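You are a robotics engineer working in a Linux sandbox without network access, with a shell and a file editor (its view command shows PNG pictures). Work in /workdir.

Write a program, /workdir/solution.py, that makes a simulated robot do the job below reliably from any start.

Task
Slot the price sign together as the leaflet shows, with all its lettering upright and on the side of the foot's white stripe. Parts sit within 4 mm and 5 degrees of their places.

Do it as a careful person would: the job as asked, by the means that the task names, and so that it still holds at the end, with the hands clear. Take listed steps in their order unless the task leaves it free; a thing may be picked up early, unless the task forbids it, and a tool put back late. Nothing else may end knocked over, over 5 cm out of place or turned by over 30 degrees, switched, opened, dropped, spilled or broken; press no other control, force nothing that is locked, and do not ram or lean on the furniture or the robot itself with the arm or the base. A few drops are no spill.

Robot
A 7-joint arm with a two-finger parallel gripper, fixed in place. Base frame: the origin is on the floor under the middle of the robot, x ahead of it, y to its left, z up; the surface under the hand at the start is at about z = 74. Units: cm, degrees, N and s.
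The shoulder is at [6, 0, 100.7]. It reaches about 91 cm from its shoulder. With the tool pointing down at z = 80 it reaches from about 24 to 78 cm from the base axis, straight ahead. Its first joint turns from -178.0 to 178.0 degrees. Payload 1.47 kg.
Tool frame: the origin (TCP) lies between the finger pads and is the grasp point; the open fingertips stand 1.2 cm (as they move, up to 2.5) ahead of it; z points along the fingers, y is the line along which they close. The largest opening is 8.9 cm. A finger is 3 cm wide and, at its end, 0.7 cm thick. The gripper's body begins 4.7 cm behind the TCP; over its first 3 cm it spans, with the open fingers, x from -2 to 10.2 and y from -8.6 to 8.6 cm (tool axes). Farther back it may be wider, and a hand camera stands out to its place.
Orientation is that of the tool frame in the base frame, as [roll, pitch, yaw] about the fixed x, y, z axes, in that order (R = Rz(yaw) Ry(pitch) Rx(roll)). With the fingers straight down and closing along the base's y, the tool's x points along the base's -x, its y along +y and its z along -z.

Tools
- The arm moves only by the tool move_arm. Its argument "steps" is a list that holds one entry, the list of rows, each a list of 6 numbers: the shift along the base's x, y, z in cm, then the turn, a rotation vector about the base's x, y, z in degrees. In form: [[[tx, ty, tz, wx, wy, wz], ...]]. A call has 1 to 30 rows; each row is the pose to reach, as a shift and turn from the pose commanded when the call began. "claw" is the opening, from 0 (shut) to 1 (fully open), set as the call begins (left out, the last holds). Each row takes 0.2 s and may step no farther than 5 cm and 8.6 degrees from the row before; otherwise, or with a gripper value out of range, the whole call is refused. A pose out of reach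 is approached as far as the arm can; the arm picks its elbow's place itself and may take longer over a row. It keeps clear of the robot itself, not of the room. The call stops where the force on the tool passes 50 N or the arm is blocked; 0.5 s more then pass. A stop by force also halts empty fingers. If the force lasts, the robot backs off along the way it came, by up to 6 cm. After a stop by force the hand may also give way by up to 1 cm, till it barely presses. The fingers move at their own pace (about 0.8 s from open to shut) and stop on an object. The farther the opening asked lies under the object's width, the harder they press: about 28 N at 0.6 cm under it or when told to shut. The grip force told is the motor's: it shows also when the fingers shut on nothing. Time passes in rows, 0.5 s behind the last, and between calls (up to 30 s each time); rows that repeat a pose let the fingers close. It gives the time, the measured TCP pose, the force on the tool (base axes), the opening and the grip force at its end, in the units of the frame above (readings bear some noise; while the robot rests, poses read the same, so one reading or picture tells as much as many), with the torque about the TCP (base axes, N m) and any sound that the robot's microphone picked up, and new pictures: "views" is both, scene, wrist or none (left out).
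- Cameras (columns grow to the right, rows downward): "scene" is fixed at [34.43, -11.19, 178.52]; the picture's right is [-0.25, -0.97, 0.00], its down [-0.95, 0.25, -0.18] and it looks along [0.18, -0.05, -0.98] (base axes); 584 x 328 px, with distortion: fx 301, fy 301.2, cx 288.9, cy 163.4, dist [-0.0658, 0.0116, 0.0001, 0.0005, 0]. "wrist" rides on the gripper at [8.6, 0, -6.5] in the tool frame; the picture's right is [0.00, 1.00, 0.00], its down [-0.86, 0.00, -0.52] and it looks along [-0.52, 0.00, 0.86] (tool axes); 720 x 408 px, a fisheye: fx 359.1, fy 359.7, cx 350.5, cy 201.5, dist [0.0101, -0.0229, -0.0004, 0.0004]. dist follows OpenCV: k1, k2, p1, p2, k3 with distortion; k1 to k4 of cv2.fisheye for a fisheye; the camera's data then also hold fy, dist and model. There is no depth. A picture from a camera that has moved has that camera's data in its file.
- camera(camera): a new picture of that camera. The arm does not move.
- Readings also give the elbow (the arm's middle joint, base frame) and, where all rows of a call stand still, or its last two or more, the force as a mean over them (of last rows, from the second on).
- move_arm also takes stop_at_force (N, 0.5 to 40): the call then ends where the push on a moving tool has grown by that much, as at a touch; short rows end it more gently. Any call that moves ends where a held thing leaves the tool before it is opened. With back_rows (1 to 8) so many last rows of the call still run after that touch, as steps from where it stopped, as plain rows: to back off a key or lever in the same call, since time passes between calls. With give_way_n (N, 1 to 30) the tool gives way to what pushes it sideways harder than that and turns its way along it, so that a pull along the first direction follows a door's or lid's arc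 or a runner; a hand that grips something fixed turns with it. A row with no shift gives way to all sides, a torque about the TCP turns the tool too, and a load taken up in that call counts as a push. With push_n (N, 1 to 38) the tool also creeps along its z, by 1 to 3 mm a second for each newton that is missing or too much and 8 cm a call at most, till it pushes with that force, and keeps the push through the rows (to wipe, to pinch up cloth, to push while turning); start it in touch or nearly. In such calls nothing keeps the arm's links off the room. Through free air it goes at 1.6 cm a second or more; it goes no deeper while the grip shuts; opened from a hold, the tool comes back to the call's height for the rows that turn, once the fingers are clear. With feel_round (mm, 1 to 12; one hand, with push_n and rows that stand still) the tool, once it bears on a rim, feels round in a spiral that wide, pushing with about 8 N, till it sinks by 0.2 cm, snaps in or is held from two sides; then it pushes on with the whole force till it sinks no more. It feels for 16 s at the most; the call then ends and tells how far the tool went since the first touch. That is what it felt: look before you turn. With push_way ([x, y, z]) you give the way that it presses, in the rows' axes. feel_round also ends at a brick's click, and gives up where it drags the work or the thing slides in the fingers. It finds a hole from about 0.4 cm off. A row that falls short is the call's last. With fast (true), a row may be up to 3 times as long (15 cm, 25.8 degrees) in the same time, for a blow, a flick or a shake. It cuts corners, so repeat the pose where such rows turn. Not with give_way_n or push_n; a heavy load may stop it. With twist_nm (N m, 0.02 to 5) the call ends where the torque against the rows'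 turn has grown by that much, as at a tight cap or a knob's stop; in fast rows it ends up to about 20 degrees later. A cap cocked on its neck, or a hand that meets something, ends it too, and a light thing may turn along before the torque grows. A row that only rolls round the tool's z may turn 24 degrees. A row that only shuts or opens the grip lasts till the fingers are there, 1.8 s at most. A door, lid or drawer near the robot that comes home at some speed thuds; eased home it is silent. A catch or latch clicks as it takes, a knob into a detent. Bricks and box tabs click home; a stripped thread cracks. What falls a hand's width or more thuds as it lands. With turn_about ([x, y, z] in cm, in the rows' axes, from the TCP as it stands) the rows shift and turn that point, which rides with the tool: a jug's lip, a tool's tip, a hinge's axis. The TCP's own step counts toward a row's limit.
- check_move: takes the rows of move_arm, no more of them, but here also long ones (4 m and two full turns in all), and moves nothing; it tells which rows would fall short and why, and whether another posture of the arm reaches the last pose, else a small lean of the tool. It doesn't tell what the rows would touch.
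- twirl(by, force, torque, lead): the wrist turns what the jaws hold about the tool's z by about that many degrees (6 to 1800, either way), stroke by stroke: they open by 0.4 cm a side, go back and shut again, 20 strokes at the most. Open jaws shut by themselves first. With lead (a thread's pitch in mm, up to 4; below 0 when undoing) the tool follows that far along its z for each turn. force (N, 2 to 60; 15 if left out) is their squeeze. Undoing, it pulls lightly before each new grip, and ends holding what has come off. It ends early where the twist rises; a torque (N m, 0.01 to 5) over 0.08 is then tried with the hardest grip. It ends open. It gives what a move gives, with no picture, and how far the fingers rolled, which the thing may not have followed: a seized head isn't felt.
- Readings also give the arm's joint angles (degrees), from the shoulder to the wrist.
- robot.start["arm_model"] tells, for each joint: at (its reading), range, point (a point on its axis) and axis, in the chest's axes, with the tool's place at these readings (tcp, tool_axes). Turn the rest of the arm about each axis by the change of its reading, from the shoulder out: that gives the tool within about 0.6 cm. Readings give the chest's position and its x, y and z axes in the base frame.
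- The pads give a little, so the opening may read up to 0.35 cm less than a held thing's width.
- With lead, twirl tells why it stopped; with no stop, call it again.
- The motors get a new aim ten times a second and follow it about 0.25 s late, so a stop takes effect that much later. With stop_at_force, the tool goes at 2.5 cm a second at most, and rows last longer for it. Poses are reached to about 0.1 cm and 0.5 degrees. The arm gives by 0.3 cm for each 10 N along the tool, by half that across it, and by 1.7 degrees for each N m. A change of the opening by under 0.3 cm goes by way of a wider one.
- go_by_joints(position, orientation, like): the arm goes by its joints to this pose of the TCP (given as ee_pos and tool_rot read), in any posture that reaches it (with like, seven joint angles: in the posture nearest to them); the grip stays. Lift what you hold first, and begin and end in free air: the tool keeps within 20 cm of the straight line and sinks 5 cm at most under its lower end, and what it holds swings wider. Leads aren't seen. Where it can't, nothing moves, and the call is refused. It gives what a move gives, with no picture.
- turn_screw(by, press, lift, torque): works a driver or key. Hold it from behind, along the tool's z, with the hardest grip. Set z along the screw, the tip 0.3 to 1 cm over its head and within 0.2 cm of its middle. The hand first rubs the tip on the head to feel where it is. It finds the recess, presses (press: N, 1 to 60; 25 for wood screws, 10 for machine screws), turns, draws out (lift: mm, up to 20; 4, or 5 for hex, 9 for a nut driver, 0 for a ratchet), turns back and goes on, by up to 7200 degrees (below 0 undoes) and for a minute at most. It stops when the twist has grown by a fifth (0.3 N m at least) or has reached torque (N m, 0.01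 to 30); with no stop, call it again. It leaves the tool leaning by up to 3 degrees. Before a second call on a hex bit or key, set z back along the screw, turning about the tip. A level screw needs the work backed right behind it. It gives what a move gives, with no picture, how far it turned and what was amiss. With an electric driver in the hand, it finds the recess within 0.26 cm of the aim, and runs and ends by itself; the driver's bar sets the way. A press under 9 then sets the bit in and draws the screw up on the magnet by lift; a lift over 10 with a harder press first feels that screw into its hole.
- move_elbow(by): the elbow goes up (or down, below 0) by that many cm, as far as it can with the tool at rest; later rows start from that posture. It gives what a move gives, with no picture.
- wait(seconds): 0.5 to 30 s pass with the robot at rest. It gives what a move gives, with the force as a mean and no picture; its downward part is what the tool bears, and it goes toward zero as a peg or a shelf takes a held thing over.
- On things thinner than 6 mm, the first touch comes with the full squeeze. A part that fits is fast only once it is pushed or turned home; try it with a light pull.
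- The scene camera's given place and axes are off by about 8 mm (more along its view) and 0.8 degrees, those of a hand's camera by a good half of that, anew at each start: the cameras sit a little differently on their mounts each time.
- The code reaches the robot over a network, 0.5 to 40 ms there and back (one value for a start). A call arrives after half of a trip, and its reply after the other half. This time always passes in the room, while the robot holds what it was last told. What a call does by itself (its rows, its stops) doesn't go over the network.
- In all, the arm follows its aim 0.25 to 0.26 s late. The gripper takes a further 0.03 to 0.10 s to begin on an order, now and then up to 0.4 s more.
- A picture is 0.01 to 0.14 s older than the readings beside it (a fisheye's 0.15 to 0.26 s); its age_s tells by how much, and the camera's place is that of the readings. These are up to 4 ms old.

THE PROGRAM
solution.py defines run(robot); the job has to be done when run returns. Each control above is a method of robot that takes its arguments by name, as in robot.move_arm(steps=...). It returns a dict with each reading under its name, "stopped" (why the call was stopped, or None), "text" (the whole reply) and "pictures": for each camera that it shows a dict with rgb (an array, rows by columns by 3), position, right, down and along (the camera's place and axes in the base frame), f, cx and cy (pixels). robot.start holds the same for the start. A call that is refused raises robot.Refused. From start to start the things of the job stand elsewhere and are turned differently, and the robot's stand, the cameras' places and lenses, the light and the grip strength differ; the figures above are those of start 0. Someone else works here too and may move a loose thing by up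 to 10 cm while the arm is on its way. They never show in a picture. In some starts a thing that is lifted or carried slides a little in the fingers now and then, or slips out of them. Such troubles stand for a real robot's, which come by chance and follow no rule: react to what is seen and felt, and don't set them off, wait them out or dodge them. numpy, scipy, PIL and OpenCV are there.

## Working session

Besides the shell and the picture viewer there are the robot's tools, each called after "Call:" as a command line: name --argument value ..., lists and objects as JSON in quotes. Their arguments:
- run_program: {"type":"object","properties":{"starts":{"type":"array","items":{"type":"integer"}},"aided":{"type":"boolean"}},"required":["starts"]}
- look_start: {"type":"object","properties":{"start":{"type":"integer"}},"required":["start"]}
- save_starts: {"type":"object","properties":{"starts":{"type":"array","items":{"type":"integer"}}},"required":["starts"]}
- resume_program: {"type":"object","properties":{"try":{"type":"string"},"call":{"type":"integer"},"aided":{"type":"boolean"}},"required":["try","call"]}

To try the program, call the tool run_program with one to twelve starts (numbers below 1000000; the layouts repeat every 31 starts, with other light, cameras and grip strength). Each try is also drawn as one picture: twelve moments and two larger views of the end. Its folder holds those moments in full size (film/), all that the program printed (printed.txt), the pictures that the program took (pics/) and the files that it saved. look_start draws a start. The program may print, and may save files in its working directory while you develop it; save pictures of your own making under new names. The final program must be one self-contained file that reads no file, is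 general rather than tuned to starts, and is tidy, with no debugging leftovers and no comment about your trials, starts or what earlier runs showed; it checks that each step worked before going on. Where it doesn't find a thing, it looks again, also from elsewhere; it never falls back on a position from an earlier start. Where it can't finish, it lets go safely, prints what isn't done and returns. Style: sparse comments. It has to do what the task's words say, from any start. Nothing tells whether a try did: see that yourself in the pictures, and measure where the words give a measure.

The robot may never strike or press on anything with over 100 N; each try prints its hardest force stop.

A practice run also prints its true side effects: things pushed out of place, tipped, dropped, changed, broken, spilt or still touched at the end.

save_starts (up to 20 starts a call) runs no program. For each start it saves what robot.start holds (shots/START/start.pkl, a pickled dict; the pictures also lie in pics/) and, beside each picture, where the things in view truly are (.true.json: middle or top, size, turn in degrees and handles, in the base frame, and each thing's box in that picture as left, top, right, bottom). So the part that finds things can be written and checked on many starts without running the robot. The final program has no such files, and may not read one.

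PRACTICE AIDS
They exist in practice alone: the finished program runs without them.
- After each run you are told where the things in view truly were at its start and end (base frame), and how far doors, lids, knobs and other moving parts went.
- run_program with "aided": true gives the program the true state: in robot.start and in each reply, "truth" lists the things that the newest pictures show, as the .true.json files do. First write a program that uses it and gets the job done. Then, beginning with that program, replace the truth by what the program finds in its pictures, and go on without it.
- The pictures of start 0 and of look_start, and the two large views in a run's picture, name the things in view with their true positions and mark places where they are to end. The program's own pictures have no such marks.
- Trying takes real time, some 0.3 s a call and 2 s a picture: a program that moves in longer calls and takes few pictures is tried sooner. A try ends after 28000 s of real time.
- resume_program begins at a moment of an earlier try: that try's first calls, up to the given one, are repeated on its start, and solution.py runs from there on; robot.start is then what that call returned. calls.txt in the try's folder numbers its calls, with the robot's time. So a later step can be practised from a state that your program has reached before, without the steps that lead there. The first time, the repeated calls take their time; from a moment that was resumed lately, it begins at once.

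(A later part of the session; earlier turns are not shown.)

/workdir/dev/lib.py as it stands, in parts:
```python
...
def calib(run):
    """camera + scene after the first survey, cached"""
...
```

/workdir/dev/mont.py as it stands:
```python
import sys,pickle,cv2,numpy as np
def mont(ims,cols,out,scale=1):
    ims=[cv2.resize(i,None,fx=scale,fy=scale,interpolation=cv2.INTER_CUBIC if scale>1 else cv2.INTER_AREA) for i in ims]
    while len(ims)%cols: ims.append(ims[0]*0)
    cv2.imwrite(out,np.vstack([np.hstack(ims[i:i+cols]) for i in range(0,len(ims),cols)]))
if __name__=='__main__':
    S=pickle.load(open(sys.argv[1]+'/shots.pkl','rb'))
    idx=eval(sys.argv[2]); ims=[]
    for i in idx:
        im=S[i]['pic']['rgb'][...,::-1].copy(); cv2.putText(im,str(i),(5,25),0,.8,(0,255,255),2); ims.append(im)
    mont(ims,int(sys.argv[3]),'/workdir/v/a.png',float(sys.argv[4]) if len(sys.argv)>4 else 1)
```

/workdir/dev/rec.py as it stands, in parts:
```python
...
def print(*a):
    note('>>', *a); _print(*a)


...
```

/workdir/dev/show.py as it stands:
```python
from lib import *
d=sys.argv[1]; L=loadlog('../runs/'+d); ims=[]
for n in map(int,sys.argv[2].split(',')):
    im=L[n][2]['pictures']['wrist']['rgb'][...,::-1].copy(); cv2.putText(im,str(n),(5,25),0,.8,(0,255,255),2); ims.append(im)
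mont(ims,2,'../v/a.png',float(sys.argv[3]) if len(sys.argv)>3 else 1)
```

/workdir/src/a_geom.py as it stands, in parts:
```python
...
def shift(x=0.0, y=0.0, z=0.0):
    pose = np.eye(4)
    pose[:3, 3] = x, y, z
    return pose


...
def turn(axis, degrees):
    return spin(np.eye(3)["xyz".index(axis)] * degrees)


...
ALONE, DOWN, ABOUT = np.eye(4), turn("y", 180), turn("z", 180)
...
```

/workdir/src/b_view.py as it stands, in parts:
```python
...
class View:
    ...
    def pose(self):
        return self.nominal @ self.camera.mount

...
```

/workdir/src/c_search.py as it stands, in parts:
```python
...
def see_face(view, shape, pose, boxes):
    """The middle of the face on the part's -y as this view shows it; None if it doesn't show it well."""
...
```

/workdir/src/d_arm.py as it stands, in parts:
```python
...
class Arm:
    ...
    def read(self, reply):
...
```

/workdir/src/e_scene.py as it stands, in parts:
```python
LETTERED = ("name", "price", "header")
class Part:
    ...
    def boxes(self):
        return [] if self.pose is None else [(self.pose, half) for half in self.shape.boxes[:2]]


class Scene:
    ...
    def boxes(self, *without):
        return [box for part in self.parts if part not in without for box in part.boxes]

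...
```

Call:
run_program --starts '[26,40,41,42,43,5,44,45,46,47,48,49]' --aided true

```text
start 26: the program ran to its end; ended at 796 s after 325 calls; force stops 0; side effects: none; picture: runs/028_start26/film.png
truly, at the start (base frame, cm): sign foot middle [66.7, -20.3, 75.4], turned -101.0 degrees; grooved upright middle [57.9, -40.4, 75.1], turned -96.0 degrees; grooved upright middle [63.8, -46.1, 75.1], turned -93.0 degrees; grooved upright middle [54.8, -54.3, 75.1], turned -94.0 degrees; blue name slat middle [51.7, -0.9, 76.9], turned -102.0 degrees; red name slat middle [40.9, 1.4, 76.9], turned -102.0 degrees; yellow name slat middle [46.3, 0.3, 76.9], turned -102.0 degrees; blue price slat middle [68.9, 9.7, 76.9], turned -96.0 degrees; red price slat middle [74.4, 9.2, 76.9], turned -96.0 degrees; yellow price slat middle [63.4, 10.2, 76.9], turned -96.0 degrees; header rail middle [43.8, -24.0, 76.2], turned -145.0 degrees
truly, at the end (base frame, cm): sign foot middle [66.7, -20.3, 75.4], turned -101.0 degrees; grooved upright middle [66.0, -24.3, 83.8], turned 79.0 degrees; grooved upright middle [68.9, -9.0, 83.8], turned -101.0 degrees; grooved upright middle [64.5, -31.6, 83.8], turned 79.0 degrees; blue name slat middle [67.4, -16.7, 79.1], turned -101.0 degrees; red name slat middle [67.4, -16.7, 83.7], turned -101.0 degrees; yellow name slat middle [67.5, -16.7, 88.3], turned -101.0 degrees; blue price slat middle [65.3, -28.0, 79.1], turned -101.0 degrees; red price slat middle [65.3, -27.9, 83.7], turned -102.0 degrees; yellow price slat middle [65.3, -27.9, 88.3], turned -101.0 degrees; header rail middle [66.7, -20.4, 93.0], turned -101.0 degrees; name slat rest middle [46.3, 0.3, 74.8], turned -102.0 degrees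; price sign leaflet middle [87.7, -33.3, 87.3], turned -92.0 degrees; price slat rest middle [68.8, 9.7, 74.8], turned -95.0 degrees
calls 321 real 1321 cpu 138 troubles 2 crashes 0

start 40: the program ran to its end; ended at 710 s after 195 calls; force stops 0; side effects: none; picture: runs/028_start40/film.png
truly, at the start (base frame, cm): sign foot middle [66.2, -18.5, 75.4], turned -101.0 degrees; grooved upright middle [51.6, -37.9, 75.1], turned -83.0 degrees; grooved upright middle [55.3, -45.4, 75.1], turned -98.0 degrees; grooved upright middle [57.2, -55.4, 75.1], turned -114.0 degrees; blue name slat middle [54.6, 4.5, 76.9], turned -94.0 degrees; red name slat middle [43.7, 5.4, 76.9], turned -94.0 degrees; yellow name slat middle [49.1, 5.0, 76.9], turned -94.0 degrees; blue price slat middle [68.5, 5.1, 76.9], turned -91.0 degrees; red price slat middle [73.9, 5.0, 76.9], turned -91.0 degrees; yellow price slat middle [63.0, 5.2, 76.9], turned -91.0 degrees; header rail middle [37.8, -22.8, 76.2], turned 154.0 degrees; red line plug middle [50.0, 23.4, 74.8], turned -18.0 degrees; blue line plug middle [55.4, 23.4, 74.8], turned -18.0 degrees; name slat rest middle [49.1, 5.0, 74.8], turned -94.0 degrees; yellow line plug middle [60.8, 23.4, 74.8], turned -18.0 degrees
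truly, at the end (base frame, cm): sign foot middle [66.2, -18.5, 75.4], turned -101.0 degrees; grooved upright middle [64.0, -29.8, 83.8], turned 79.0 degrees; grooved upright middle [65.4, -22.4, 83.8], turned -101.0 degrees; grooved upright middle [68.3, -7.1, 83.8], turned 79.0 degrees; blue name slat middle [60.6, -13.5, 75.7], turned -101.0 degrees; red name slat middle [43.6, 5.4, 76.9], turned -95.0 degrees; yellow name slat middle [49.0, 5.0, 76.9], turned -94.0 degrees; blue price slat middle [68.5, 5.1, 76.9], turned -91.0 degrees; red price slat middle [73.9, 5.0, 76.9], turned -91.0 degrees; yellow price slat middle [63.0, 5.2, 76.9], turned -91.0 degrees; header rail middle [37.8, -22.8, 76.2], turned 154.0 degrees; name slat rest middle [49.0, 5.0, 74.8], turned -94.0 degrees; price slat rest middle [68.5, 5.1, 74.8], turned -91.0 degrees; red line plug middle [50.0, 23.4, 74.8], turned -18.0 degrees; blue line plug middle [55.4, 23.4, 74.8], turned -18.0 degrees; yellow line plug middle [60.8, 23.4, 74.8], turned -18.0 degrees
Not done: the blue name slat is out of reach. Missing from the sign: blue name slat, blue price slat, red name slat, red price slat, yellow name slat, yellow price slat, header.
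calls 192 real 1728 cpu 608 troubles 9 crashes 0

start 41: the program ran to its end; ended at 1044 s after 404 calls; force stops 0; side effects: none; picture: runs/028_start41/film.png
truly, at the start (base frame, cm): sign foot middle [65.4, -24.0, 75.4], turned -104.0 degrees; grooved upright middle [54.2, -45.5, 75.1], turned -90.0 degrees; grooved upright middle [60.9, -51.3, 75.1], turned -88.0 degrees; grooved upright middle [53.2, -57.5, 75.1], turned -94.0 degrees; blue name slat middle [52.4, 2.1, 76.9], turned -79.0 degrees; red name slat middle [41.6, 0.0, 76.9], turned -79.0 degrees; yellow name slat middle [47.0, 1.1, 76.9], turned -79.0 degrees; blue price slat middle [72.4, -1.6, 76.9], turned -112.0 degrees; red price slat middle [77.4, -3.7, 76.9], turned -112.0 degrees; yellow price slat middle [67.3, 0.5, 76.9], turned -112.0 degrees; header rail middle [37.8, -36.9, 76.2], turned -103.0 degrees
truly, at the end (base frame, cm): sign foot middle [65.4, -24.0, 75.4], turned -104.0 degrees; grooved upright middle [62.6, -35.1, 83.8], turned 76.0 degrees; grooved upright middle [64.4, -27.8, 83.8], turned 76.0 degrees; grooved upright middle [68.2, -12.8, 83.8], turned 76.0 degrees; blue name slat middle [66.3, -20.3, 79.1], turned -104.0 degrees; red name slat middle [66.3, -20.3, 83.7], turned -104.0 degrees; yellow name slat middle [66.3, -20.4, 88.3], turned -104.0 degrees; blue price slat middle [63.5, -31.5, 79.1], turned -104.0 degrees; red price slat middle [63.5, -31.4, 83.7], turned -104.0 degrees; yellow price slat middle [63.5, -31.5, 88.3], turned -104.0 degrees; header rail middle [65.4, -24.0, 93.1], turned -104.0 degrees; name slat rest middle [47.0, 1.1, 74.8], turned -79.0 degrees; price slat rest middle [72.0, -1.4, 74.8], turned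 -112.0 degrees; price sign leaflet middle [85.7, -45.0, 87.3], turned -88.0 degrees
calls 400 real 1697 cpu 228 troubles 4 crashes 0

start 42: the program ran to its end; ended at 974 s after 387 calls; force stops 0; side effects: none; picture: runs/028_start42/film.png
truly, at the start (base frame, cm): sign foot middle [65.5, 2.8, 75.4], turned 49.0 degrees; grooved upright middle [55.7, -18.3, 75.1], turned -98.0 degrees; grooved upright middle [62.3, -25.5, 75.1], turned -102.0 degrees; grooved upright middle [66.8, -34.3, 75.1], turned -76.0 degrees; blue name slat middle [61.2, 31.8, 76.9], turned -80.0 degrees; red name slat middle [50.3, 29.9, 76.9], turned -80.0 degrees; yellow name slat middle [55.8, 30.9, 76.9], turned -80.0 degrees; blue price slat middle [73.3, 23.4, 76.9], turned -104.0 degrees; red price slat middle [78.6, 22.1, 76.9], turned -104.0 degrees; yellow price slat middle [68.0, 24.8, 76.9], turned -104.0 degrees; header rail middle [44.1, 5.3, 76.2], turned -89.0 degrees; name slat rest middle [55.8, 30.9, 74.8], turned -80.0 degrees; price slat rest middle [73.3, 23.4, 74.8], turned -104.0 degrees
truly, at the end (base frame, cm): sign foot middle [65.5, 2.8, 75.4], turned 49.0 degrees; grooved upright middle [73.0, 11.5, 83.8], turned 49.0 degrees; grooved upright middle [68.1, 5.9, 83.8], turned -131.0 degrees; grooved upright middle [58.0, -5.9, 83.8], turned 49.0 degrees; blue name slat middle [63.1, 0.0, 79.1], turned 49.0 degrees; red name slat middle [63.0, 0.0, 83.7], turned 49.0 degrees; yellow name slat middle [63.0, 0.0, 88.3], turned 49.0 degrees; blue price slat middle [70.6, 8.7, 79.1], turned 49.0 degrees; red price slat middle [70.6, 8.8, 83.7], turned 49.0 degrees; yellow price slat middle [70.6, 8.7, 88.3], turned 49.0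 degrees; header rail middle [65.6, 2.8, 93.0], turned 49.0 degrees; price slat rest middle [73.3, 23.4, 74.8], turned -104.0 degrees; name slat rest middle [55.8, 30.9, 74.8], turned -80.0 degrees; plastic cup middle [91.5, 14.0, 80.4], turned 90.0 degrees; plastic cup middle [91.3, 21.7, 80.4], turned 130.0 degrees; plastic cup middle [91.1, 29.4, 80.4], turned 170.0 degrees
calls 383 real 1632 cpu 190 troubles 2 crashes 0

start 43: the program ran to its end; ended at 1038 s after 372 calls; force stops 0; side effects: none; picture: runs/028_start43/film.png
truly, at the start (base frame, cm): sign foot middle [66.4, -9.7, 75.4], turned 105.0 degrees; grooved upright middle [59.0, -30.3, 75.1], turned -92.0 degrees; grooved upright middle [60.4, -36.4, 75.1], turned -93.0 degrees; grooved upright middle [66.3, -43.8, 75.1], turned -105.0 degrees; blue name slat middle [51.5, 13.1, 76.9], turned -116.0 degrees; red name slat middle [41.6, 17.9, 76.9], turned -116.0 degrees; yellow name slat middle [46.6, 15.5, 76.9], turned -116.0 degrees; blue price slat middle [67.8, 20.1, 76.9], turned -115.0 degrees; red price slat middle [72.7, 17.8, 76.9], turned -115.0 degrees; yellow price slat middle [62.8, 22.4, 76.9], turned -115.0 degrees; header rail middle [40.5, -5.0, 76.2], turned 2.0 degrees; red line plug middle [50.0, 33.4, 74.8], turned -18.0 degrees; name slat rest middle [46.6, 15.5, 74.8], turned -116.0 degrees; blue line plug middle [55.4, 33.4, 74.8], turned -18.0 degrees; yellow line plug middle [60.8, 33.4, 74.8], turned -18.0 degrees; white line plug middle [66.2, 33.4, 74.8], turned -18.0 degrees
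truly, at the end (base frame, cm): sign foot middle [66.4, -9.7, 75.4], turned 105.0 degrees; grooved upright middle [69.3, -20.9, 83.8], turned 105.0 degrees; grooved upright middle [63.4, 1.4, 83.8], turned 105.0 degrees; grooved upright middle [65.4, -5.9, 83.8], turned 105.0 degrees; blue name slat middle [67.3, -13.4, 79.1], turned 105.0 degrees; red name slat middle [67.3, -13.4, 83.7], turned 104.0 degrees; yellow name slat middle [67.3, -13.4, 88.3], turned 104.0 degrees; blue price slat middle [64.4, -2.2, 79.1], turned 106.0 degrees; red price slat middle [64.4, -2.2, 83.7], turned 106.0 degrees; yellow price slat middle [64.5, 14.2, 74.4], turned -151.0 degrees; header rail middle [40.5, -5.0, 76.2], turned 2.0 degrees; price slat rest middle [67.8, 20.2, 74.8], turned -116.0 degrees; name slat rest middle [46.6, 15.5, 74.8], turned -116.0 degrees; white line plug middle [66.2, 33.4, 74.8], turned -18.0 degrees; yellow line plug middle [60.8, 33.4, 74.8], turned -18.0 degrees; blue line plug middle [55.4, 33.4, 74.8], turned -18.0 degrees
Not done: the arm was stopped: stopped in row 1: the arm was blocked (forearm on something outside); the commanded pose is now the measured one. Missing from the sign: yellow price slat, header.
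calls 368 real 1719 cpu 219 troubles 10 crashes 0

start 5: the program ran to its end; ended at 769 s after 313 calls; force stops 0; side effects: none; picture: runs/028_start5/film.png
truly, at the start (base frame, cm): sign foot middle [54.1, -12.0, 75.4], turned -90.0 degrees; grooved upright middle [59.8, -31.1, 75.1], turned -86.0 degrees; grooved upright middle [58.3, -38.8, 75.1], turned -95.0 degrees; grooved upright middle [56.5, -47.2, 75.1], turned -94.0 degrees; blue name slat middle [60.9, 14.0, 76.9], turned -88.0 degrees; red name slat middle [49.9, 13.7, 76.9], turned -88.0 degrees; yellow name slat middle [55.4, 13.9, 76.9], turned -88.0 degrees; blue price slat middle [72.3, 3.4, 76.9], turned -86.0 degrees; red price slat middle [77.8, 3.8, 76.9], turned -86.0 degrees; yellow price slat middle [66.9, 3.0, 76.9], turned -86.0 degrees; header rail middle [38.0, -18.4, 76.2], turned 118.0 degrees
truly, at the end (base frame, cm): sign foot middle [54.1, -12.0, 75.4], turned -90.0 degrees; grooved upright middle [54.1, -0.5, 83.8], turned -90.0 degrees; grooved upright middle [54.0, -23.5, 83.8], turned 90.0 degrees; grooved upright middle [54.0, -16.0, 83.8], turned -90.0 degrees; blue name slat middle [54.0, -8.2, 79.1], turned -90.0 degrees; red name slat middle [54.0, -8.3, 83.7], turned -90.0 degrees; yellow name slat middle [54.0, -8.3, 88.3], turned -90.0 degrees; blue price slat middle [54.0, -19.8, 79.1], turned -90.0 degrees; red price slat middle [54.0, -19.8, 83.7], turned -90.0 degrees; yellow price slat middle [54.0, -19.8, 88.3], turned -90.0 degrees; header rail middle [54.1, -12.1, 93.0], turned -90.0 degrees; price slat rest middle [72.3, 3.4, 74.8], turned -86.0 degrees; plastic cup middle [91.5, -1.0, 80.4], turned 90.0 degrees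; name slat rest middle [55.4, 13.9, 74.8], turned -88.0 degrees; plastic cup middle [91.3, 6.7, 80.4], turned 130.0 degrees; price sign leaflet middle [87.7, -34.2, 87.3], turned -103.0 degrees
calls 310 real 1323 cpu 141 troubles 3 crashes 0

start 44: the program ran to its end; ended at 1143 s after 404 calls; force stops 0; side effects: none; picture: runs/028_start44/film.png
truly, at the start (base frame, cm): sign foot middle [61.4, -17.5, 75.4], turned 92.0 degrees; grooved upright middle [63.5, -36.8, 75.1], turned -97.0 degrees; grooved upright middle [56.8, -44.5, 75.1], turned -80.0 degrees; grooved upright middle [52.6, -51.7, 75.1], turned -83.0 degrees; blue name slat middle [56.8, 7.3, 76.9], turned -92.0 degrees; red name slat middle [45.8, 7.6, 76.9], turned -92.0 degrees; yellow name slat middle [51.3, 7.5, 76.9], turned -92.0 degrees; blue price slat middle [68.8, 8.5, 76.9], turned -58.0 degrees; red price slat middle [73.5, 11.4, 76.9], turned -58.0 degrees; yellow price slat middle [64.2, 5.6, 76.9], turned -58.0 degrees; header rail middle [36.8, -17.8, 76.2], turned 50.0 degrees
truly, at the end (base frame, cm): sign foot middle [61.4, -17.5, 75.4], turned 92.0 degrees; grooved upright middle [61.8, -29.0, 83.8], turned 92.0 degrees; grooved upright middle [61.3, -13.5, 83.8], turned -88.0 degrees; grooved upright middle [61.0, -6.0, 83.8], turned 92.0 degrees; blue name slat middle [61.5, -21.3, 79.1], turned 92.0 degrees; red name slat middle [61.6, -21.3, 83.7], turned 92.0 degrees; yellow name slat middle [61.5, -21.2, 88.3], turned 92.0 degrees; blue price slat middle [61.1, -9.8, 79.1], turned 92.0 degrees; red price slat middle [61.1, -9.8, 83.7], turned 93.0 degrees; yellow price slat middle [61.1, -9.8, 88.3], turned 92.0 degrees;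 header rail middle [61.5, -17.5, 93.0], turned 92.0 degrees; name slat rest middle [51.2, 7.5, 74.8], turned -92.0 degrees; price sign leaflet middle [87.2, -35.7, 87.3], turned -88.0 degrees
calls 400 real 1863 cpu 281 troubles 4 crashes 0

start 45: the program ran to its end; ended at 869 s after 324 calls; force stops 0; side effects: none; picture: runs/028_start45/film.png
truly, at the start (base frame, cm): sign foot middle [54.3, -0.1, 75.4], turned 2.0 degrees; grooved upright middle [63.7, -29.6, 75.1], turned -84.0 degrees; grooved upright middle [58.8, -35.5, 75.1], turned -96.0 degrees; grooved upright middle [66.1, -46.3, 75.1], turned -105.0 degrees; blue name slat middle [61.6, 16.3, 76.9], turned -100.0 degrees; red name slat middle [50.7, 18.2, 76.9], turned -100.0 degrees; yellow name slat middle [56.1, 17.2, 76.9], turned -100.0 degrees; blue price slat middle [74.8, 17.1, 76.9], turned -71.0 degrees; red price slat middle [80.0, 18.9, 76.9], turned -71.0 degrees; yellow price slat middle [69.6, 15.3, 76.9], turned -71.0 degrees; header rail middle [56.7, -14.8, 76.2], turned -174.0 degrees
truly, at the end (base frame, cm): sign foot middle [54.3, -0.1, 75.4], turned 2.0 degrees; grooved upright middle [65.8, 0.3, 83.8], turned 2.0 degrees; grooved upright middle [58.3, 0.1, 83.8], turned 2.0 degrees; grooved upright middle [42.8, -0.5, 83.8], turned -178.0 degrees; blue name slat middle [50.5, -0.3, 79.1], turned 2.0 degrees; red name slat middle [50.6, -0.3, 83.7], turned 2.0 degrees; yellow name slat middle [50.6, -0.2, 88.3], turned 3.0 degrees; blue price slat middle [62.0, 0.2, 79.1], turned 2.0 degrees; red price slat middle [62.1, 0.2, 83.7], turned 2.0 degrees; yellow price slat middle [62.1, 0.2, 88.3], turned 2.0 degrees; header rail middle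 [54.3, -0.1, 93.0], turned 2.0 degrees; price sign leaflet middle [87.0, -28.3, 87.3], turned -88.0 degrees; name slat rest middle [56.5, 17.2, 74.8], turned -100.0 degrees; plastic cup middle [91.5, 4.0, 80.4], turned 90.0 degrees; price slat rest middle [74.7, 17.0, 74.8], turned -71.0 degrees; plastic cup middle [91.3, 11.7, 80.4], turned 130.0 degrees
calls 321 real 1490 cpu 175 troubles 1 crashes 0

start 46: the program ran to its end; ended at 819 s after 327 calls; force stops 0; side effects: none; picture: runs/028_start46/film.png
truly, at the start (base frame, cm): sign foot middle [72.4, -7.3, 75.4], turned 88.0 degrees; grooved upright middle [53.3, -27.2, 75.1], turned -82.0 degrees; grooved upright middle [60.9, -35.8, 75.1], turned -81.0 degrees; grooved upright middle [60.6, -44.9, 75.1], turned -113.0 degrees; blue name slat middle [62.5, 20.8, 76.9], turned -86.0 degrees; red name slat middle [51.5, 20.0, 76.9], turned -86.0 degrees; yellow name slat middle [57.0, 20.4, 76.9], turned -86.0 degrees; blue price slat middle [75.5, 13.8, 76.9], turned -90.0 degrees; red price slat middle [81.0, 13.9, 76.9], turned -90.0 degrees; yellow price slat middle [70.0, 13.8, 76.9], turned -90.0 degrees; header rail middle [49.9, -6.9, 76.2], turned 119.0 degrees
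truly, at the end (base frame, cm): sign foot middle [69.1, -7.0, 75.4], turned 88.0 degrees; grooved upright middle [68.8, -18.5, 83.8], turned 88.0 degrees; grooved upright middle [69.2, -3.0, 83.8], turned 88.0 degrees; grooved upright middle [69.4, 4.5, 83.8], turned 89.0 degrees; blue name slat middle [69.0, -10.8, 79.1], turned 88.0 degrees; red name slat middle [69.0, -10.7, 83.7], turned 88.0 degrees; yellow name slat middle [69.0, -10.7, 88.3], turned -92.0 degrees; blue price slat middle [69.4, 0.7, 79.1], turned 88.0 degrees; red price slat middle [69.4, 0.8, 83.7], turned 89.0 degrees; yellow price slat middle [69.4, 0.8, 88.3], turned 88.0 degrees; header rail middle [69.1, -7.0, 93.0], turned 88.0 degrees; price slat rest middle [75.0, 13.8, 74.8], turned -90.0 degrees; name slat rest middle [56.9, 20.4, 74.8], turned -86.0 degrees; price sign leaflet middle [92.1, -24.4, 87.3], turned -91.0 degrees; plastic cup middle [91.5, 4.0, 80.4], turned 90.0 degrees
calls 324 real 1364 cpu 142 troubles 2 crashes 0

start 47: the program ran to its end; ended at 1065 s after 389 calls; force stops 0; side effects: none; picture: runs/028_start47/film.png
truly, at the start (base frame, cm): sign foot middle [69.5, -19.6, 75.4], turned 70.0 degrees; grooved upright middle [65.3, -40.0, 75.1], turned -89.0 degrees; grooved upright middle [53.8, -44.7, 75.1], turned -89.0 degrees; grooved upright middle [48.0, -51.6, 75.1], turned -98.0 degrees; blue name slat middle [49.4, 5.0, 76.9], turned -62.0 degrees; red name slat middle [39.7, -0.2, 76.9], turned -62.0 degrees; yellow name slat middle [44.6, 2.4, 76.9], turned -62.0 degrees; blue price slat middle [70.1, 4.9, 76.9], turned -89.0 degrees; red price slat middle [75.6, 5.0, 76.9], turned -89.0 degrees; yellow price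 slat middle [64.6, 4.8, 76.9], turned -89.0 degrees; header rail middle [48.2, -22.4, 76.2], turned -80.0 degrees; name slat rest middle [44.6, 2.4, 74.8], turned -62.0 degrees
truly, at the end (base frame, cm): sign foot middle [66.2, -18.5, 75.4], turned 71.0 degrees; grooved upright middle [70.0, -7.7, 83.8], turned 71.0 degrees; grooved upright middle [62.5, -29.4, 83.8], turned 71.0 degrees; grooved upright middle [67.5, -14.8, 83.8], turned 71.0 degrees; blue name slat middle [65.0, -22.1, 79.1], turned 71.0 degrees; red name slat middle [65.0, -22.1, 83.7], turned 71.0 degrees; yellow name slat middle [65.0, -22.1, 88.3], turned 71.0 degrees; blue price slat middle [68.8, -11.2, 79.1], turned 71.0 degrees; red price slat middle [68.8, -11.2, 83.7], turned 71.0 degrees; yellow price slat middle [68.8, -11.2, 88.3], turned 71.0 degrees; header rail middle [66.3, -18.5, 93.0], turned 71.0 degrees; name slat rest middle [44.6, 2.4, 74.8], turned -62.0 degrees; price slat rest middle [70.1, 4.9, 74.8], turned -89.0 degrees; plastic cup middle [91.5, -6.0, 80.4], turned 90.0 degrees; plastic cup middle [91.3, 1.7, 80.4], turned 130.0 degrees
calls 386 real 1844 cpu 273 troubles 4 crashes 0

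start 48: the program ran to its end; ended at 750 s after 290 calls; force stops 0; side effects: none; picture: runs/028_start48/film.png
truly, at the start (base frame, cm): sign foot middle [60.0, -17.3, 75.4], turned -89.0 degrees; grooved upright middle [57.6, -38.3, 75.1], turned -81.0 degrees; grooved upright middle [57.4, -47.1, 75.1], turned -89.0 degrees; grooved upright middle [60.0, -52.7, 75.1], turned -84.0 degrees; blue name slat middle [49.5, -1.4, 76.9], turned -98.0 degrees; red name slat middle [38.6, 0.1, 76.9], turned -98.0 degrees; yellow name slat middle [44.0, -0.7, 76.9], turned -98.0 degrees; blue price slat middle [74.7, 5.9, 76.9], turned -76.0 degrees; red price slat middle [80.0, 7.3, 76.9], turned -76.0 degrees; yellow price slat middle [69.4, 4.6, 76.9], turned -76.0 degrees; header rail middle [38.4, -28.2, 76.2], turned 61.0 degrees; name slat rest middle [44.0, -0.7, 74.8], turned -98.0 degrees
truly, at the end (base frame, cm): sign foot middle [60.0, -17.3, 75.4], turned -89.0 degrees; grooved upright middle [59.9, -5.8, 83.8], turned 91.0 degrees; grooved upright middle [60.2, -28.8, 83.8], turned 91.0 degrees; grooved upright middle [60.1, -21.3, 83.8], turned 91.0 degrees; blue name slat middle [60.0, -13.6, 79.1], turned -89.0 degrees; red name slat middle [60.0, -13.5, 83.7], turned -89.0 degrees; yellow name slat middle [60.0, -13.6, 88.3], turned -89.0 degrees; blue price slat middle [60.2, -25.1, 79.1], turned -89.0 degrees; red price slat middle [60.2, -25.0, 83.7], turned -90.0 degrees; yellow price slat middle [60.2, -25.0, 88.3], turned -89.0 degrees; header rail middle [60.1, -17.3, 93.0], turned -89.0 degrees; name slat rest middle [44.0, -0.7, 74.8], turned -98.0 degrees; price sign leaflet middle [86.1, -37.9, 87.3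], turned -80.0 degrees
calls 286 real 1341 cpu 161 troubles 2 crashes 0

start 49: the program ran to its end; ended at 720 s after 284 calls; force stops 0; side effects: none; picture: runs/028_start49/film.png
truly, at the start (base frame, cm): sign foot middle [66.7, -21.2, 75.4], turned -77.0 degrees; grooved upright middle [47.0, -33.6, 75.1], turned -57.0 degrees; grooved upright middle [53.2, -44.4, 75.1], turned -84.0 degrees; grooved upright middle [65.4, -52.4, 75.1], turned -74.0 degrees; blue name slat middle [51.4, 5.8, 76.9], turned -99.0 degrees; red name slat middle [40.5, 7.6, 76.9], turned -99.0 degrees; yellow name slat middle [46.0, 6.7, 76.9], turned -99.0 degrees; blue price slat middle [70.1, 6.0, 76.9], turned -70.0 degrees; red price slat middle [75.3, 7.9, 76.9], turned -70.0 degrees; yellow price slat middle [64.9, 4.2, 76.9], turned -70.0 degrees; header rail middle [41.4, -15.5, 76.2], turned 162.0 degrees
truly, at the end (base frame, cm): sign foot middle [61.9, -19.5, 75.4], turned -77.0 degrees; grooved upright middle [64.5, -30.7, 83.8], turned 103.0 degrees; grooved upright middle [62.8, -23.4, 83.8], turned 103.0 degrees; grooved upright middle [59.4, -8.3, 83.8], turned -77.0 degrees; blue name slat middle [61.1, -15.9, 79.1], turned -77.0 degrees; red name slat middle [61.1, -15.9, 83.7], turned -77.0 degrees; yellow name slat middle [61.1, -15.8, 88.3], turned -77.0 degrees; blue price slat middle [63.7, -27.0, 79.1], turned -77.0 degrees; red price slat middle [63.6, -27.1, 83.7], turned -77.0 degrees; yellow price slat middle [63.6, -27.0, 88.3], turned -77.0 degrees; header rail middle [61.9, -19.6, 93.1], turned -77.0 degrees; price sign leaflet middle [87.5, -37.6, 87.3], turned -86.0 degrees; name slat rest middle [45.9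, 6.7, 74.8], turned -99.0 degrees
calls 281 real 1183 cpu 122 troubles 2 crashes 0
```

```bash
cd /workdir; for s in 40 43 46; do echo == $s; grep -n ">>" runs/028_start$s/trace.txt | cut -c1-200; done; grep -n "read\|any way\|plan yellow name" runs/028_start46/trace.txt | cut -c1-220
```

```text
== 40
27:>> test drops [{'name': np.str_('upright'), 'where': np.str_('over'), 'skip': 1, 'last': None}, {'name': np.str_('blue name slat'), 'where': np.str_('end'), 'skip': 0, 'last': None}]
66:>> TEST DROP upright over
94:>> Trouble: the upright is not in its place 
186:>> TEST DROP blue name slat end
188:>> Trouble: the arm was stopped: the held thing left the tool; the commanded pose is now the measured one 
211:>> Trouble: the blue name slat is out of reach 
222:>> Trouble: the blue name slat is out of reach 
233:>> Trouble: the blue name slat is out of reach 
244:>> Trouble: the blue name slat is out of reach 
255:>> Trouble: the blue name slat is out of reach 
266:>> Trouble: the blue name slat is out of reach 
277:>> Trouble: the blue name slat is out of reach 
278:>> Not done: the blue name slat is out of reach. Missing from the sign: blue name slat, blue price slat, red name slat, red price slat, yellow name slat, yellow price slat, header.
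== 43
27:>> test drops [{'name': np.str_('upright'), 'where': np.str_('lift'), 'skip': 2, 'last': None}, {'name': np.str_('yellow price slat'), 'where': np.str_('way'), 'skip': 0, 'last': None}]
85:>> TEST DROP upright lift
87:>> Trouble: the arm was stopped: the held thing left the tool; the commanded pose is now the measured one 
189:>> Trouble: the arm was stopped: the held thing left the tool; the commanded pose is now the measured one 
372:>> TEST DROP yellow price slat way
374:>> Trouble: the arm was stopped: the held thing left the tool; the commanded pose is now the measured one 
405:>> Trouble: the fingers did not get the yellow price slat squarely 
438:>> Trouble: the arm was stopped: stopped in row 6: the held thing left the tool; the commanded pose is now the measured one 
468:>> Trouble: the arm was stopped: stopped in row 1: the arm was blocked (forearm on something outside); the commanded pose is now the measured one 
486:>> Trouble: the arm was stopped: stopped in row 1: the arm was blocked (forearm on something outside); the commanded pose is now the measured one 
504:>> Trouble: the arm was stopped: stopped in row 1: the arm was blocked (forearm on something outside); the commanded pose is now the measured one 
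522:>> Trouble: the arm was stopped: stopped in row 1: the arm was blocked (forearm on something outside); the commanded pose is now the measured one 
540:>> Trouble: the arm was stopped: stopped in row 1: the arm was blocked (forearm on something outside); the commanded pose is now the measured one 
542:>> Not done: the arm was stopped: stopped in row 1: the arm was blocked (forearm on something outside); the commanded pose is now the measured one. Missing from the sign: yellow price slat, header
== 46
39:>> test drops [{'name': np.str_('upright'), 'where': np.str_('over'), 'skip': 1, 'last': None}, {'name': np.str_('yellow name slat'), 'where': np.str_('end'), 'skip': 0, 'last': None}]
76:>> TEST DROP upright over
105:>> Trouble: the upright is not in its place 
373:>> TEST DROP yellow name slat end
375:>> Trouble: the arm was stopped: the held thing left the tool; the commanded pose is now the measured one 
122:any way blue price slat [75.53 13.91 76.78] [-0.01 -0.01  1.  ] 0.94 lying 0.55 1
133:any way upright [69.52 -4.37 85.7 ] [-0.  0.  1.] 0.86 lying 0.35 2
363:plan yellow name slat 0.32 [ 0.  0. -1.] [0.  0.  3.1] [0. 0. 0.] 3.2 [ 14.25  27.92   8.12 108.84  -5.5   43.6  -68.63]
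403:any way yellow name slat [ 61.11 -10.41  76.17] [-0.   -0.01  1.  ] 0.98 lying 0.99 1
404:read yellow name slat 0.0040202704 -0.05744672
407:plan yellow name slat 0.34 [ 0.  0. -1.] [0.  0.  3.1] [0. 0. 0.] 3.2 [-21.13  30.54  11.49 106.14  -8.36  44.12 -91.33]
```

```bash
cd /workdir/dev; sed -n 373,425p ../runs/028_start46/trace.txt | cut -c1-200 | grep -v "go_b"; grep -n PIC ../runs/028_start46/trace.txt | sed -n 1,6p | cut -c1-100
```

```text
>> TEST DROP yellow name slat end
>> Trouble: the arm was stopped: the held thing left the tool; the commanded pose is now the measured one 
   #245 633.9 move [61.07, -10.37, 101.21] [-179.8, 0.1, -91.6] [1, 16, -14, 88, 4, 74, 77] F [-0.1, 0.01, -0.08] w 0.0 PIC  
   #247 638.4 move [56.04, 13.91, 107.99] [180.0, -31.1, 0.0] [17, -13, 0, 123, -14, 40, 26] F [-0.02, -0.21, 0.07] w 8.85 PIC  
   #249 642.8 move [53.99, -33.95, 107.98] [-180.0, -31.0, 0.1] [-28, 3, -13, 103, 27, 51, -54] F [-0.36, -0.05, -0.06] w 8.85 PIC  
   #251 647.7 move [54.96, -27.36, 99.49] [179.9, 0.0, -90.0] [-23, 17, -7, 90, 2, 72, 59] F [0.17, -0.29, 0.05] w 8.85 PIC  
   #253 652.2 move [47.05, 1.93, 99.47] [179.9, -0.1, 69.9] [4, -12, -1, 125, 0, 66, -67] F [-0.09, 0.17, 0.36] w 8.85 PIC  
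trace of yellow name slat [56.97 20.46 76.88]
   #255 659.1 move [62.8, 14.58, 97.64] [179.9, 1.1, -45.2] [19, 23, -6, 84, 3, 72, 57] F [-0.42, -0.09, -0.02] w 8.85 PIC  
   #257 665.0 move [47.69, 15.25, 98.72] [-157.7, -6.7, -97.6] [15, -16, 10, 135, -20, 46, 134] F [0.13, -0.16, 0.01] w 8.85 PIC  
   #259 672.2 move [51.17, 26.31, 97.67] [179.8, 1.0, 134.7] [19, 9, 12, 104, -3, 66, -102] F [0.1, 0.07, -0.06] w 8.85 PIC  
   #261 675.8 move [59.18, 22.63, 97.06] [179.8, -11.0, 44.9] [19, 13, 2, 103, 4, 53, -25] F [-0.2, -0.01, -0.23] w 8.85 PIC  
trace of yellow name slat [ 61.2  -10.8   74.48]
   #263 685.3 move [63.56, -19.73, 97.04] [180.0, 1.2, -75.2] [-14, 28, -7, 78, 4, 74, 53] F [0.45, 0.21, -0.29] w 8.85 PIC  
   #265 690.6 move [52.22, -13.18, 97.0] [-179.9, 1.0, -164.9] [-9, 1, -6, 115, 0, 62, 148] F [0.16, -0.22, -0.3] w 8.85 PIC  
   #267 697.8 move [58.76, -1.87, 97.01] [-179.9, 1.0, 105.0] [-11, 11, 10, 103, -3, 65, -104] F [0.06, 0.22, -0.13] w 8.85 PIC  
   #269 701.4 move [65.46, -9.61, 98.38] [-180.0, -10.8, 15.1] [-10, 17, 0, 94, 5, 58, -28] F [0.34, -0.25, -0.29] w 8.85 PIC  
any way yellow name slat [ 61.11 -10.41  76.17] [-0.   -0.01  1.  ] 0.98 lying 0.99 1
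read yellow name slat 0.0040202704 -0.05744672
survey [('foot', (array([69.23, -6.97, 75.38]), 88)), ('blue nam', (array([ 69.11, -10.72,  79.08]), 88)), ('blue pri', (array([69.46,  0.78, 79.08]), 88)), ('red name', (array([ 69.09, -10.72,  83.68
mount [ 0.33 -0.52  0.72] [-0.49  0.46 -0.01] 73.97863888858237
plan yellow name slat 0.34 [ 0.  0. -1.] [0.  0.  3.1] [0. 0. 0.] 3.2 [-21.13  30.54  11.49 106.14  -8.36  44.12 -91.33]
   #271 711.4 move [61.28, -10.54, 85.99] [180.0, -0.1, 86.0] [-21, 24, 12, 103, -6, 52, -92] F [0.36, -0.19, 0.02] w 3.22 PIC  
hover [-0.03  0.02 -0.  ] 0.14333584739459349
   #272 713.4 move [61.03, -10.36, 83.4] [180.0, -0.1, 86.1] [-21, 26, 11, 105, -6, 49, -92] F [0.8, 0.4, 0.3] w 3.22   
   #273 715.5 move [60.85, -10.42, 79.43] [-179.9, -0.1, 86.0] [-20, 30, 11, 106, -7, 44, -91] F [0.1, -0.3, 0.1] w 3.22   
   #274 716.9 move [60.85, -10.42, 79.44] [-180.0, -0.1, 86.4] [-21, 30, 11, 106, -7, 44, -91] F [-0.28, 0.02, -0.01] w 0.79 PIC  
held yellow name slat [-0.01 -0.07  0.24] 147 1.00 1.00 0.84
   #275 717.9 move [60.95, -10.35, 80.84] [-180.0, -0.1, 86.4] [-21, 28, 11, 106, -7, 45, -92] F [0.7, 1.0, -0.5] w 0.79   
   #276 719.9 move [61.09, -10.42, 101.4] [-179.8, -0.1, 86.4] [-21, 17, 13, 87, -3, 75, -94] F [0.0, -0.5, -0.1] w 0.79   
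   #278 725.1 move [61.05, -10.48, 101.16] [-179.9, -0.1, -91.6] [-1, 16, -10, 88, 3, 74, 78] F [0.07, -0.06, -0.31] w 0.79 PIC  
held yellow name slat [-0.04  0.01 -0.11] 154 0.97 0.97 0.83
sign [-0.03 -0.03  0.    0.   -0.    0.06] 1028 0.92 0.68
   #279 727.9 move [69.01, -10.72, 98.77] [-179.9, -0.1, -91.6] [-3, 35, -9, 64, 5, 80, 79] F [-0.9, 0.4, 0.0] w 0.79   
   #280 729.7 move [69.17, -10.6, 97.47] [-180.0, -0.1, -91.6] [-3, 35, -9, 66, 5, 78, 79] F [-0.1, 0.5, 0.0] w 0.79   
lower [0.11 0.07 6.03] [-0.1  0.5  0. ] False
   #281 733.4 move [69.11, -10.64, 92.09] [-179.9, -0.1, -91.6] [-2, 36, -9, 73, 6, 70, 78] F [0.3, -0.4, 0.0] w 0.79   
lower [0.05 0.03 0.65] [ 0.3 -0.4  0. ] False
2:   #2 4.2 move [56.02, 13.99, 108.0] [-179.9, -31.0, 0.0] [16, -13, 1, 123, -13, 40, 26] F [0.2, -
4:   #4 9.2 move [53.9, -33.98, 107.9] [-179.8, -31.1, -0.2] [-34, 3, -7, 104, 26, 51, -54] F [0.1, 
6:   #6 13.4 move [55.05, -27.38, 99.48] [179.8, 0.0, -89.9] [-22, 17, -7, 90, 2, 72, 59] F [-0.02, 
8:   #8 17.9 move [47.05, 1.91, 99.48] [-179.8, -0.2, 69.9] [4, -12, -1, 125, 0, 67, -67] F [0.04, -
10:   #10 50.2 move [64.51, -11.35, 85.04] [-179.8, -31.0, 70.0] [-33, 33, 15, 96, 27, 55, -107] F [
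14:   #14 62.9 move [64.61, -3.56, 84.97] [-179.9, -30.8, -70.0] [17, 26, -14, 107, -34, 43, 100] F 
```

```bash
cd /workdir/dev; python3 show.py 028_start46 263,265,267,269,2,8 0.9
```

```text
(no output)
```

View /workdir/v/a.png

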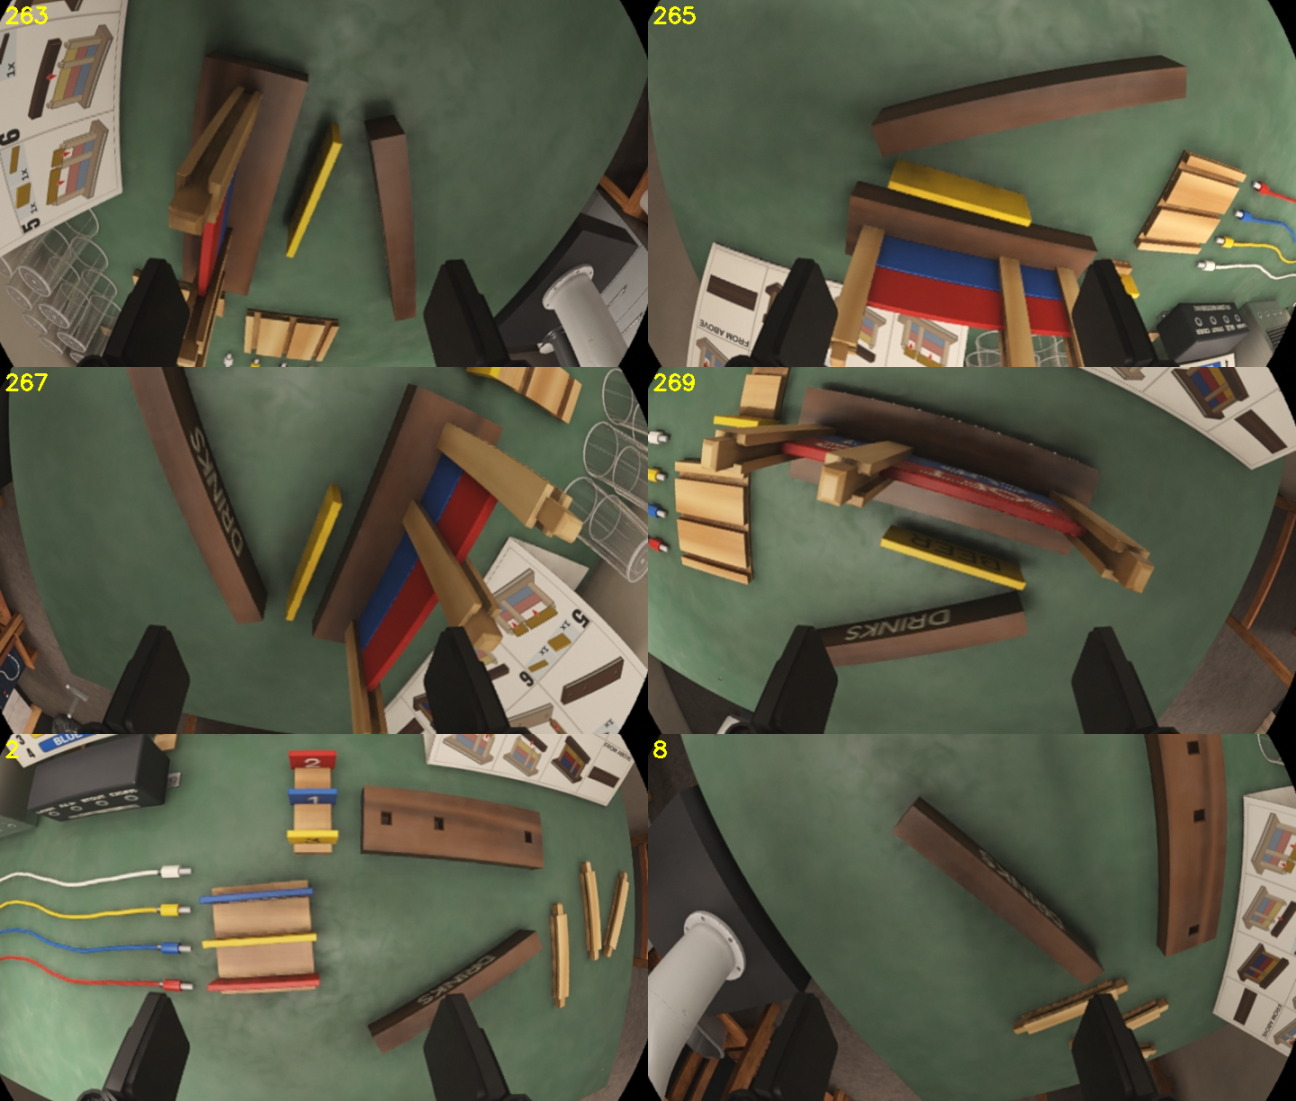

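```bash
cd /workdir; grep -h "^read " runs/02[0-8]_*/trace.txt | awk '{a=$(NF-1); b=$NF; m=(a>b)?a:b; n=(a>b)?b:a; printf "%.2f/%.2f %s%s\n", m,n,substr($2,1,1),substr($3,1,1)}' | sort | tr '\n' ';'; cd dev; cat > t6.py <<'EOF'
from lib import *
cam,sc,V=calib('028_start46')
sv=[x for x in open('../runs/028_start46/trace.txt').read().split('\n')[400:] if x.startswith('survey')][0]
sv=eval(sv[7:],{'array':np.array})
for p,(n,e) in zip(sc.parts,sv):
    p.place=None; p.last_pose=None
    p.pose=None if e is None else shift(*e[0])@turn('z',e[1])@(p.shape.at_rest if e[0][2]<80 else ALONE)
part=sc.slats[4]; print(part.pose)
ims=[]
for way in (ALONE,ABOUT):
    for n in (263,265,267,269):
        f=see_face(V[n],part.shape,part.pose@way,sc.boxes(part))
        if f: print(way[0,0],n,f.contrast,f.sharpness); ims.append(cv2.cvtColor(np.uint8((f.patch.T[::-1]*150+128).clip(0,255)),cv2.COLOR_GRAY2BGR))
mont(ims,1,'../v/a.png',5)
EOF
echo; OMP_NUM_THREADS=1 python3 t6.py
```

```text
0.00/-0.06 yn;0.58/-0.04 yn;0.80/0.33 yn;0.82/0.28 yn;0.83/0.30 yn;0.84/0.14 h0;0.84/0.26 h0;0.86/0.33 yn;0.87/0.26 yn;0.88/0.33 yn;0.89/0.48 rp;0.89/0.69 bp;0.90/0.26 h0;0.90/0.28 yp;0.90/0.35 h0;0.90/0.35 h0;0.90/0.66 bp;0.91/0.05 rn;0.91/0.20 h0;0.91/0.26 h0;0.91/0.52 rp;0.92/0.13 rn;0.92/0.31 yn;0.92/0.58 rp;0.92/0.60 bp;0.93/0.12 rn;0.93/0.17 rn;0.93/0.17 rn;0.93/0.24 rn;0.93/0.34 yn;0.93/0.43 rp;0.94/0.10 rn;0.94/0.21 h0;0.94/0.23 yp;0.94/0.45 bn;0.94/0.48 bp;0.94/0.60 bp;0.95/0.13 rn;0.95/0.14 yp;0.95/0.18 rn;0.95/0.21 h0;0.95/0.22 yp;0.95/0.24 rn;0.95/0.26 h0;0.95/0.57 bp;0.96/0.15 rn;0.96/0.15 rn;0.96/0.16 yp;0.96/0.21 yp;0.96/0.23 h0;0.96/0.38 yn;0.96/0.43 rp;0.96/0.44 bn;0.96/0.44 bn;0.96/0.45 bn;0.97/0.19 yp;0.97/0.20 rn;0.97/0.25 h0;0.97/0.28 h0;0.97/0.42 bn;0.97/0.43 rp;0.97/0.44 rp;0.97/0.44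 rp;0.97/0.47 bn;0.97/0.48 bn;0.97/0.57 bp;0.97/0.65 rp;0.97/0.74 bp;0.98/0.17 rn;0.98/0.18 rn;0.98/0.25 h0;0.98/0.28 h0;0.98/0.29 h0;0.98/0.49 rp;0.98/0.56 bp;0.99/0.31 h0;0.99/0.47 rp;0.99/0.56 bp;0.99/0.57 bp;0.99/0.59 bp;0.99/0.63 bp;0.99/0.67 bp;0.99/0.68 bp;
[[ -0.07   1.     0.    61.1 ]
 [ -1.    -0.07   0.   -10.41]
 [  0.     0.     1.    76.28]
 [  0.     0.     0.     1.  ]]
1.0 265 0.3410403 6.215940124203033
```

View /workdir/v/a.png

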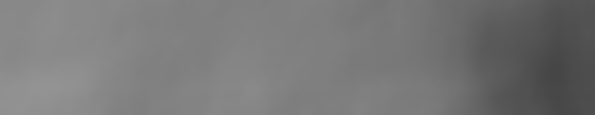

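```bash
cd /workdir/dev; cat > t7.py <<'EOF'
from lib import *
import lib, multiprocessing as mp
lib.note=lambda *a:None
def one(run):
    try: cam,sc,V=calib(run)
    except Exception as e: return []
    out=[]
    views=[V[n] for n in sorted(V)[:7]]
    for p in sc.known:
        if p.kind not in LETTERED or not p.facing_known: continue
        for side,way in enumerate((ALONE,ABOUT)):
            for v in views[:6]:
                f=see_face(v,p.shape,p.pose@way,sc.boxes(p))
                if f: out.append((run,p.name,side,v.n,f.sharpness,f.patch))
    return out
runs=sorted(os.path.basename(d) for d in glob.glob('../runs/02[2-8]_*') if os.path.exists(d+'/log.pkl'))
print(len(runs))
with mp.Pool(2) as P: R=sum(P.map(one,runs,1),[])
pickle.dump(R,open('faces.pkl','wb')); print(len(R))
EOF
OMP_NUM_THREADS=1 timeout 570 python3 t7.py
```

```text
60
```

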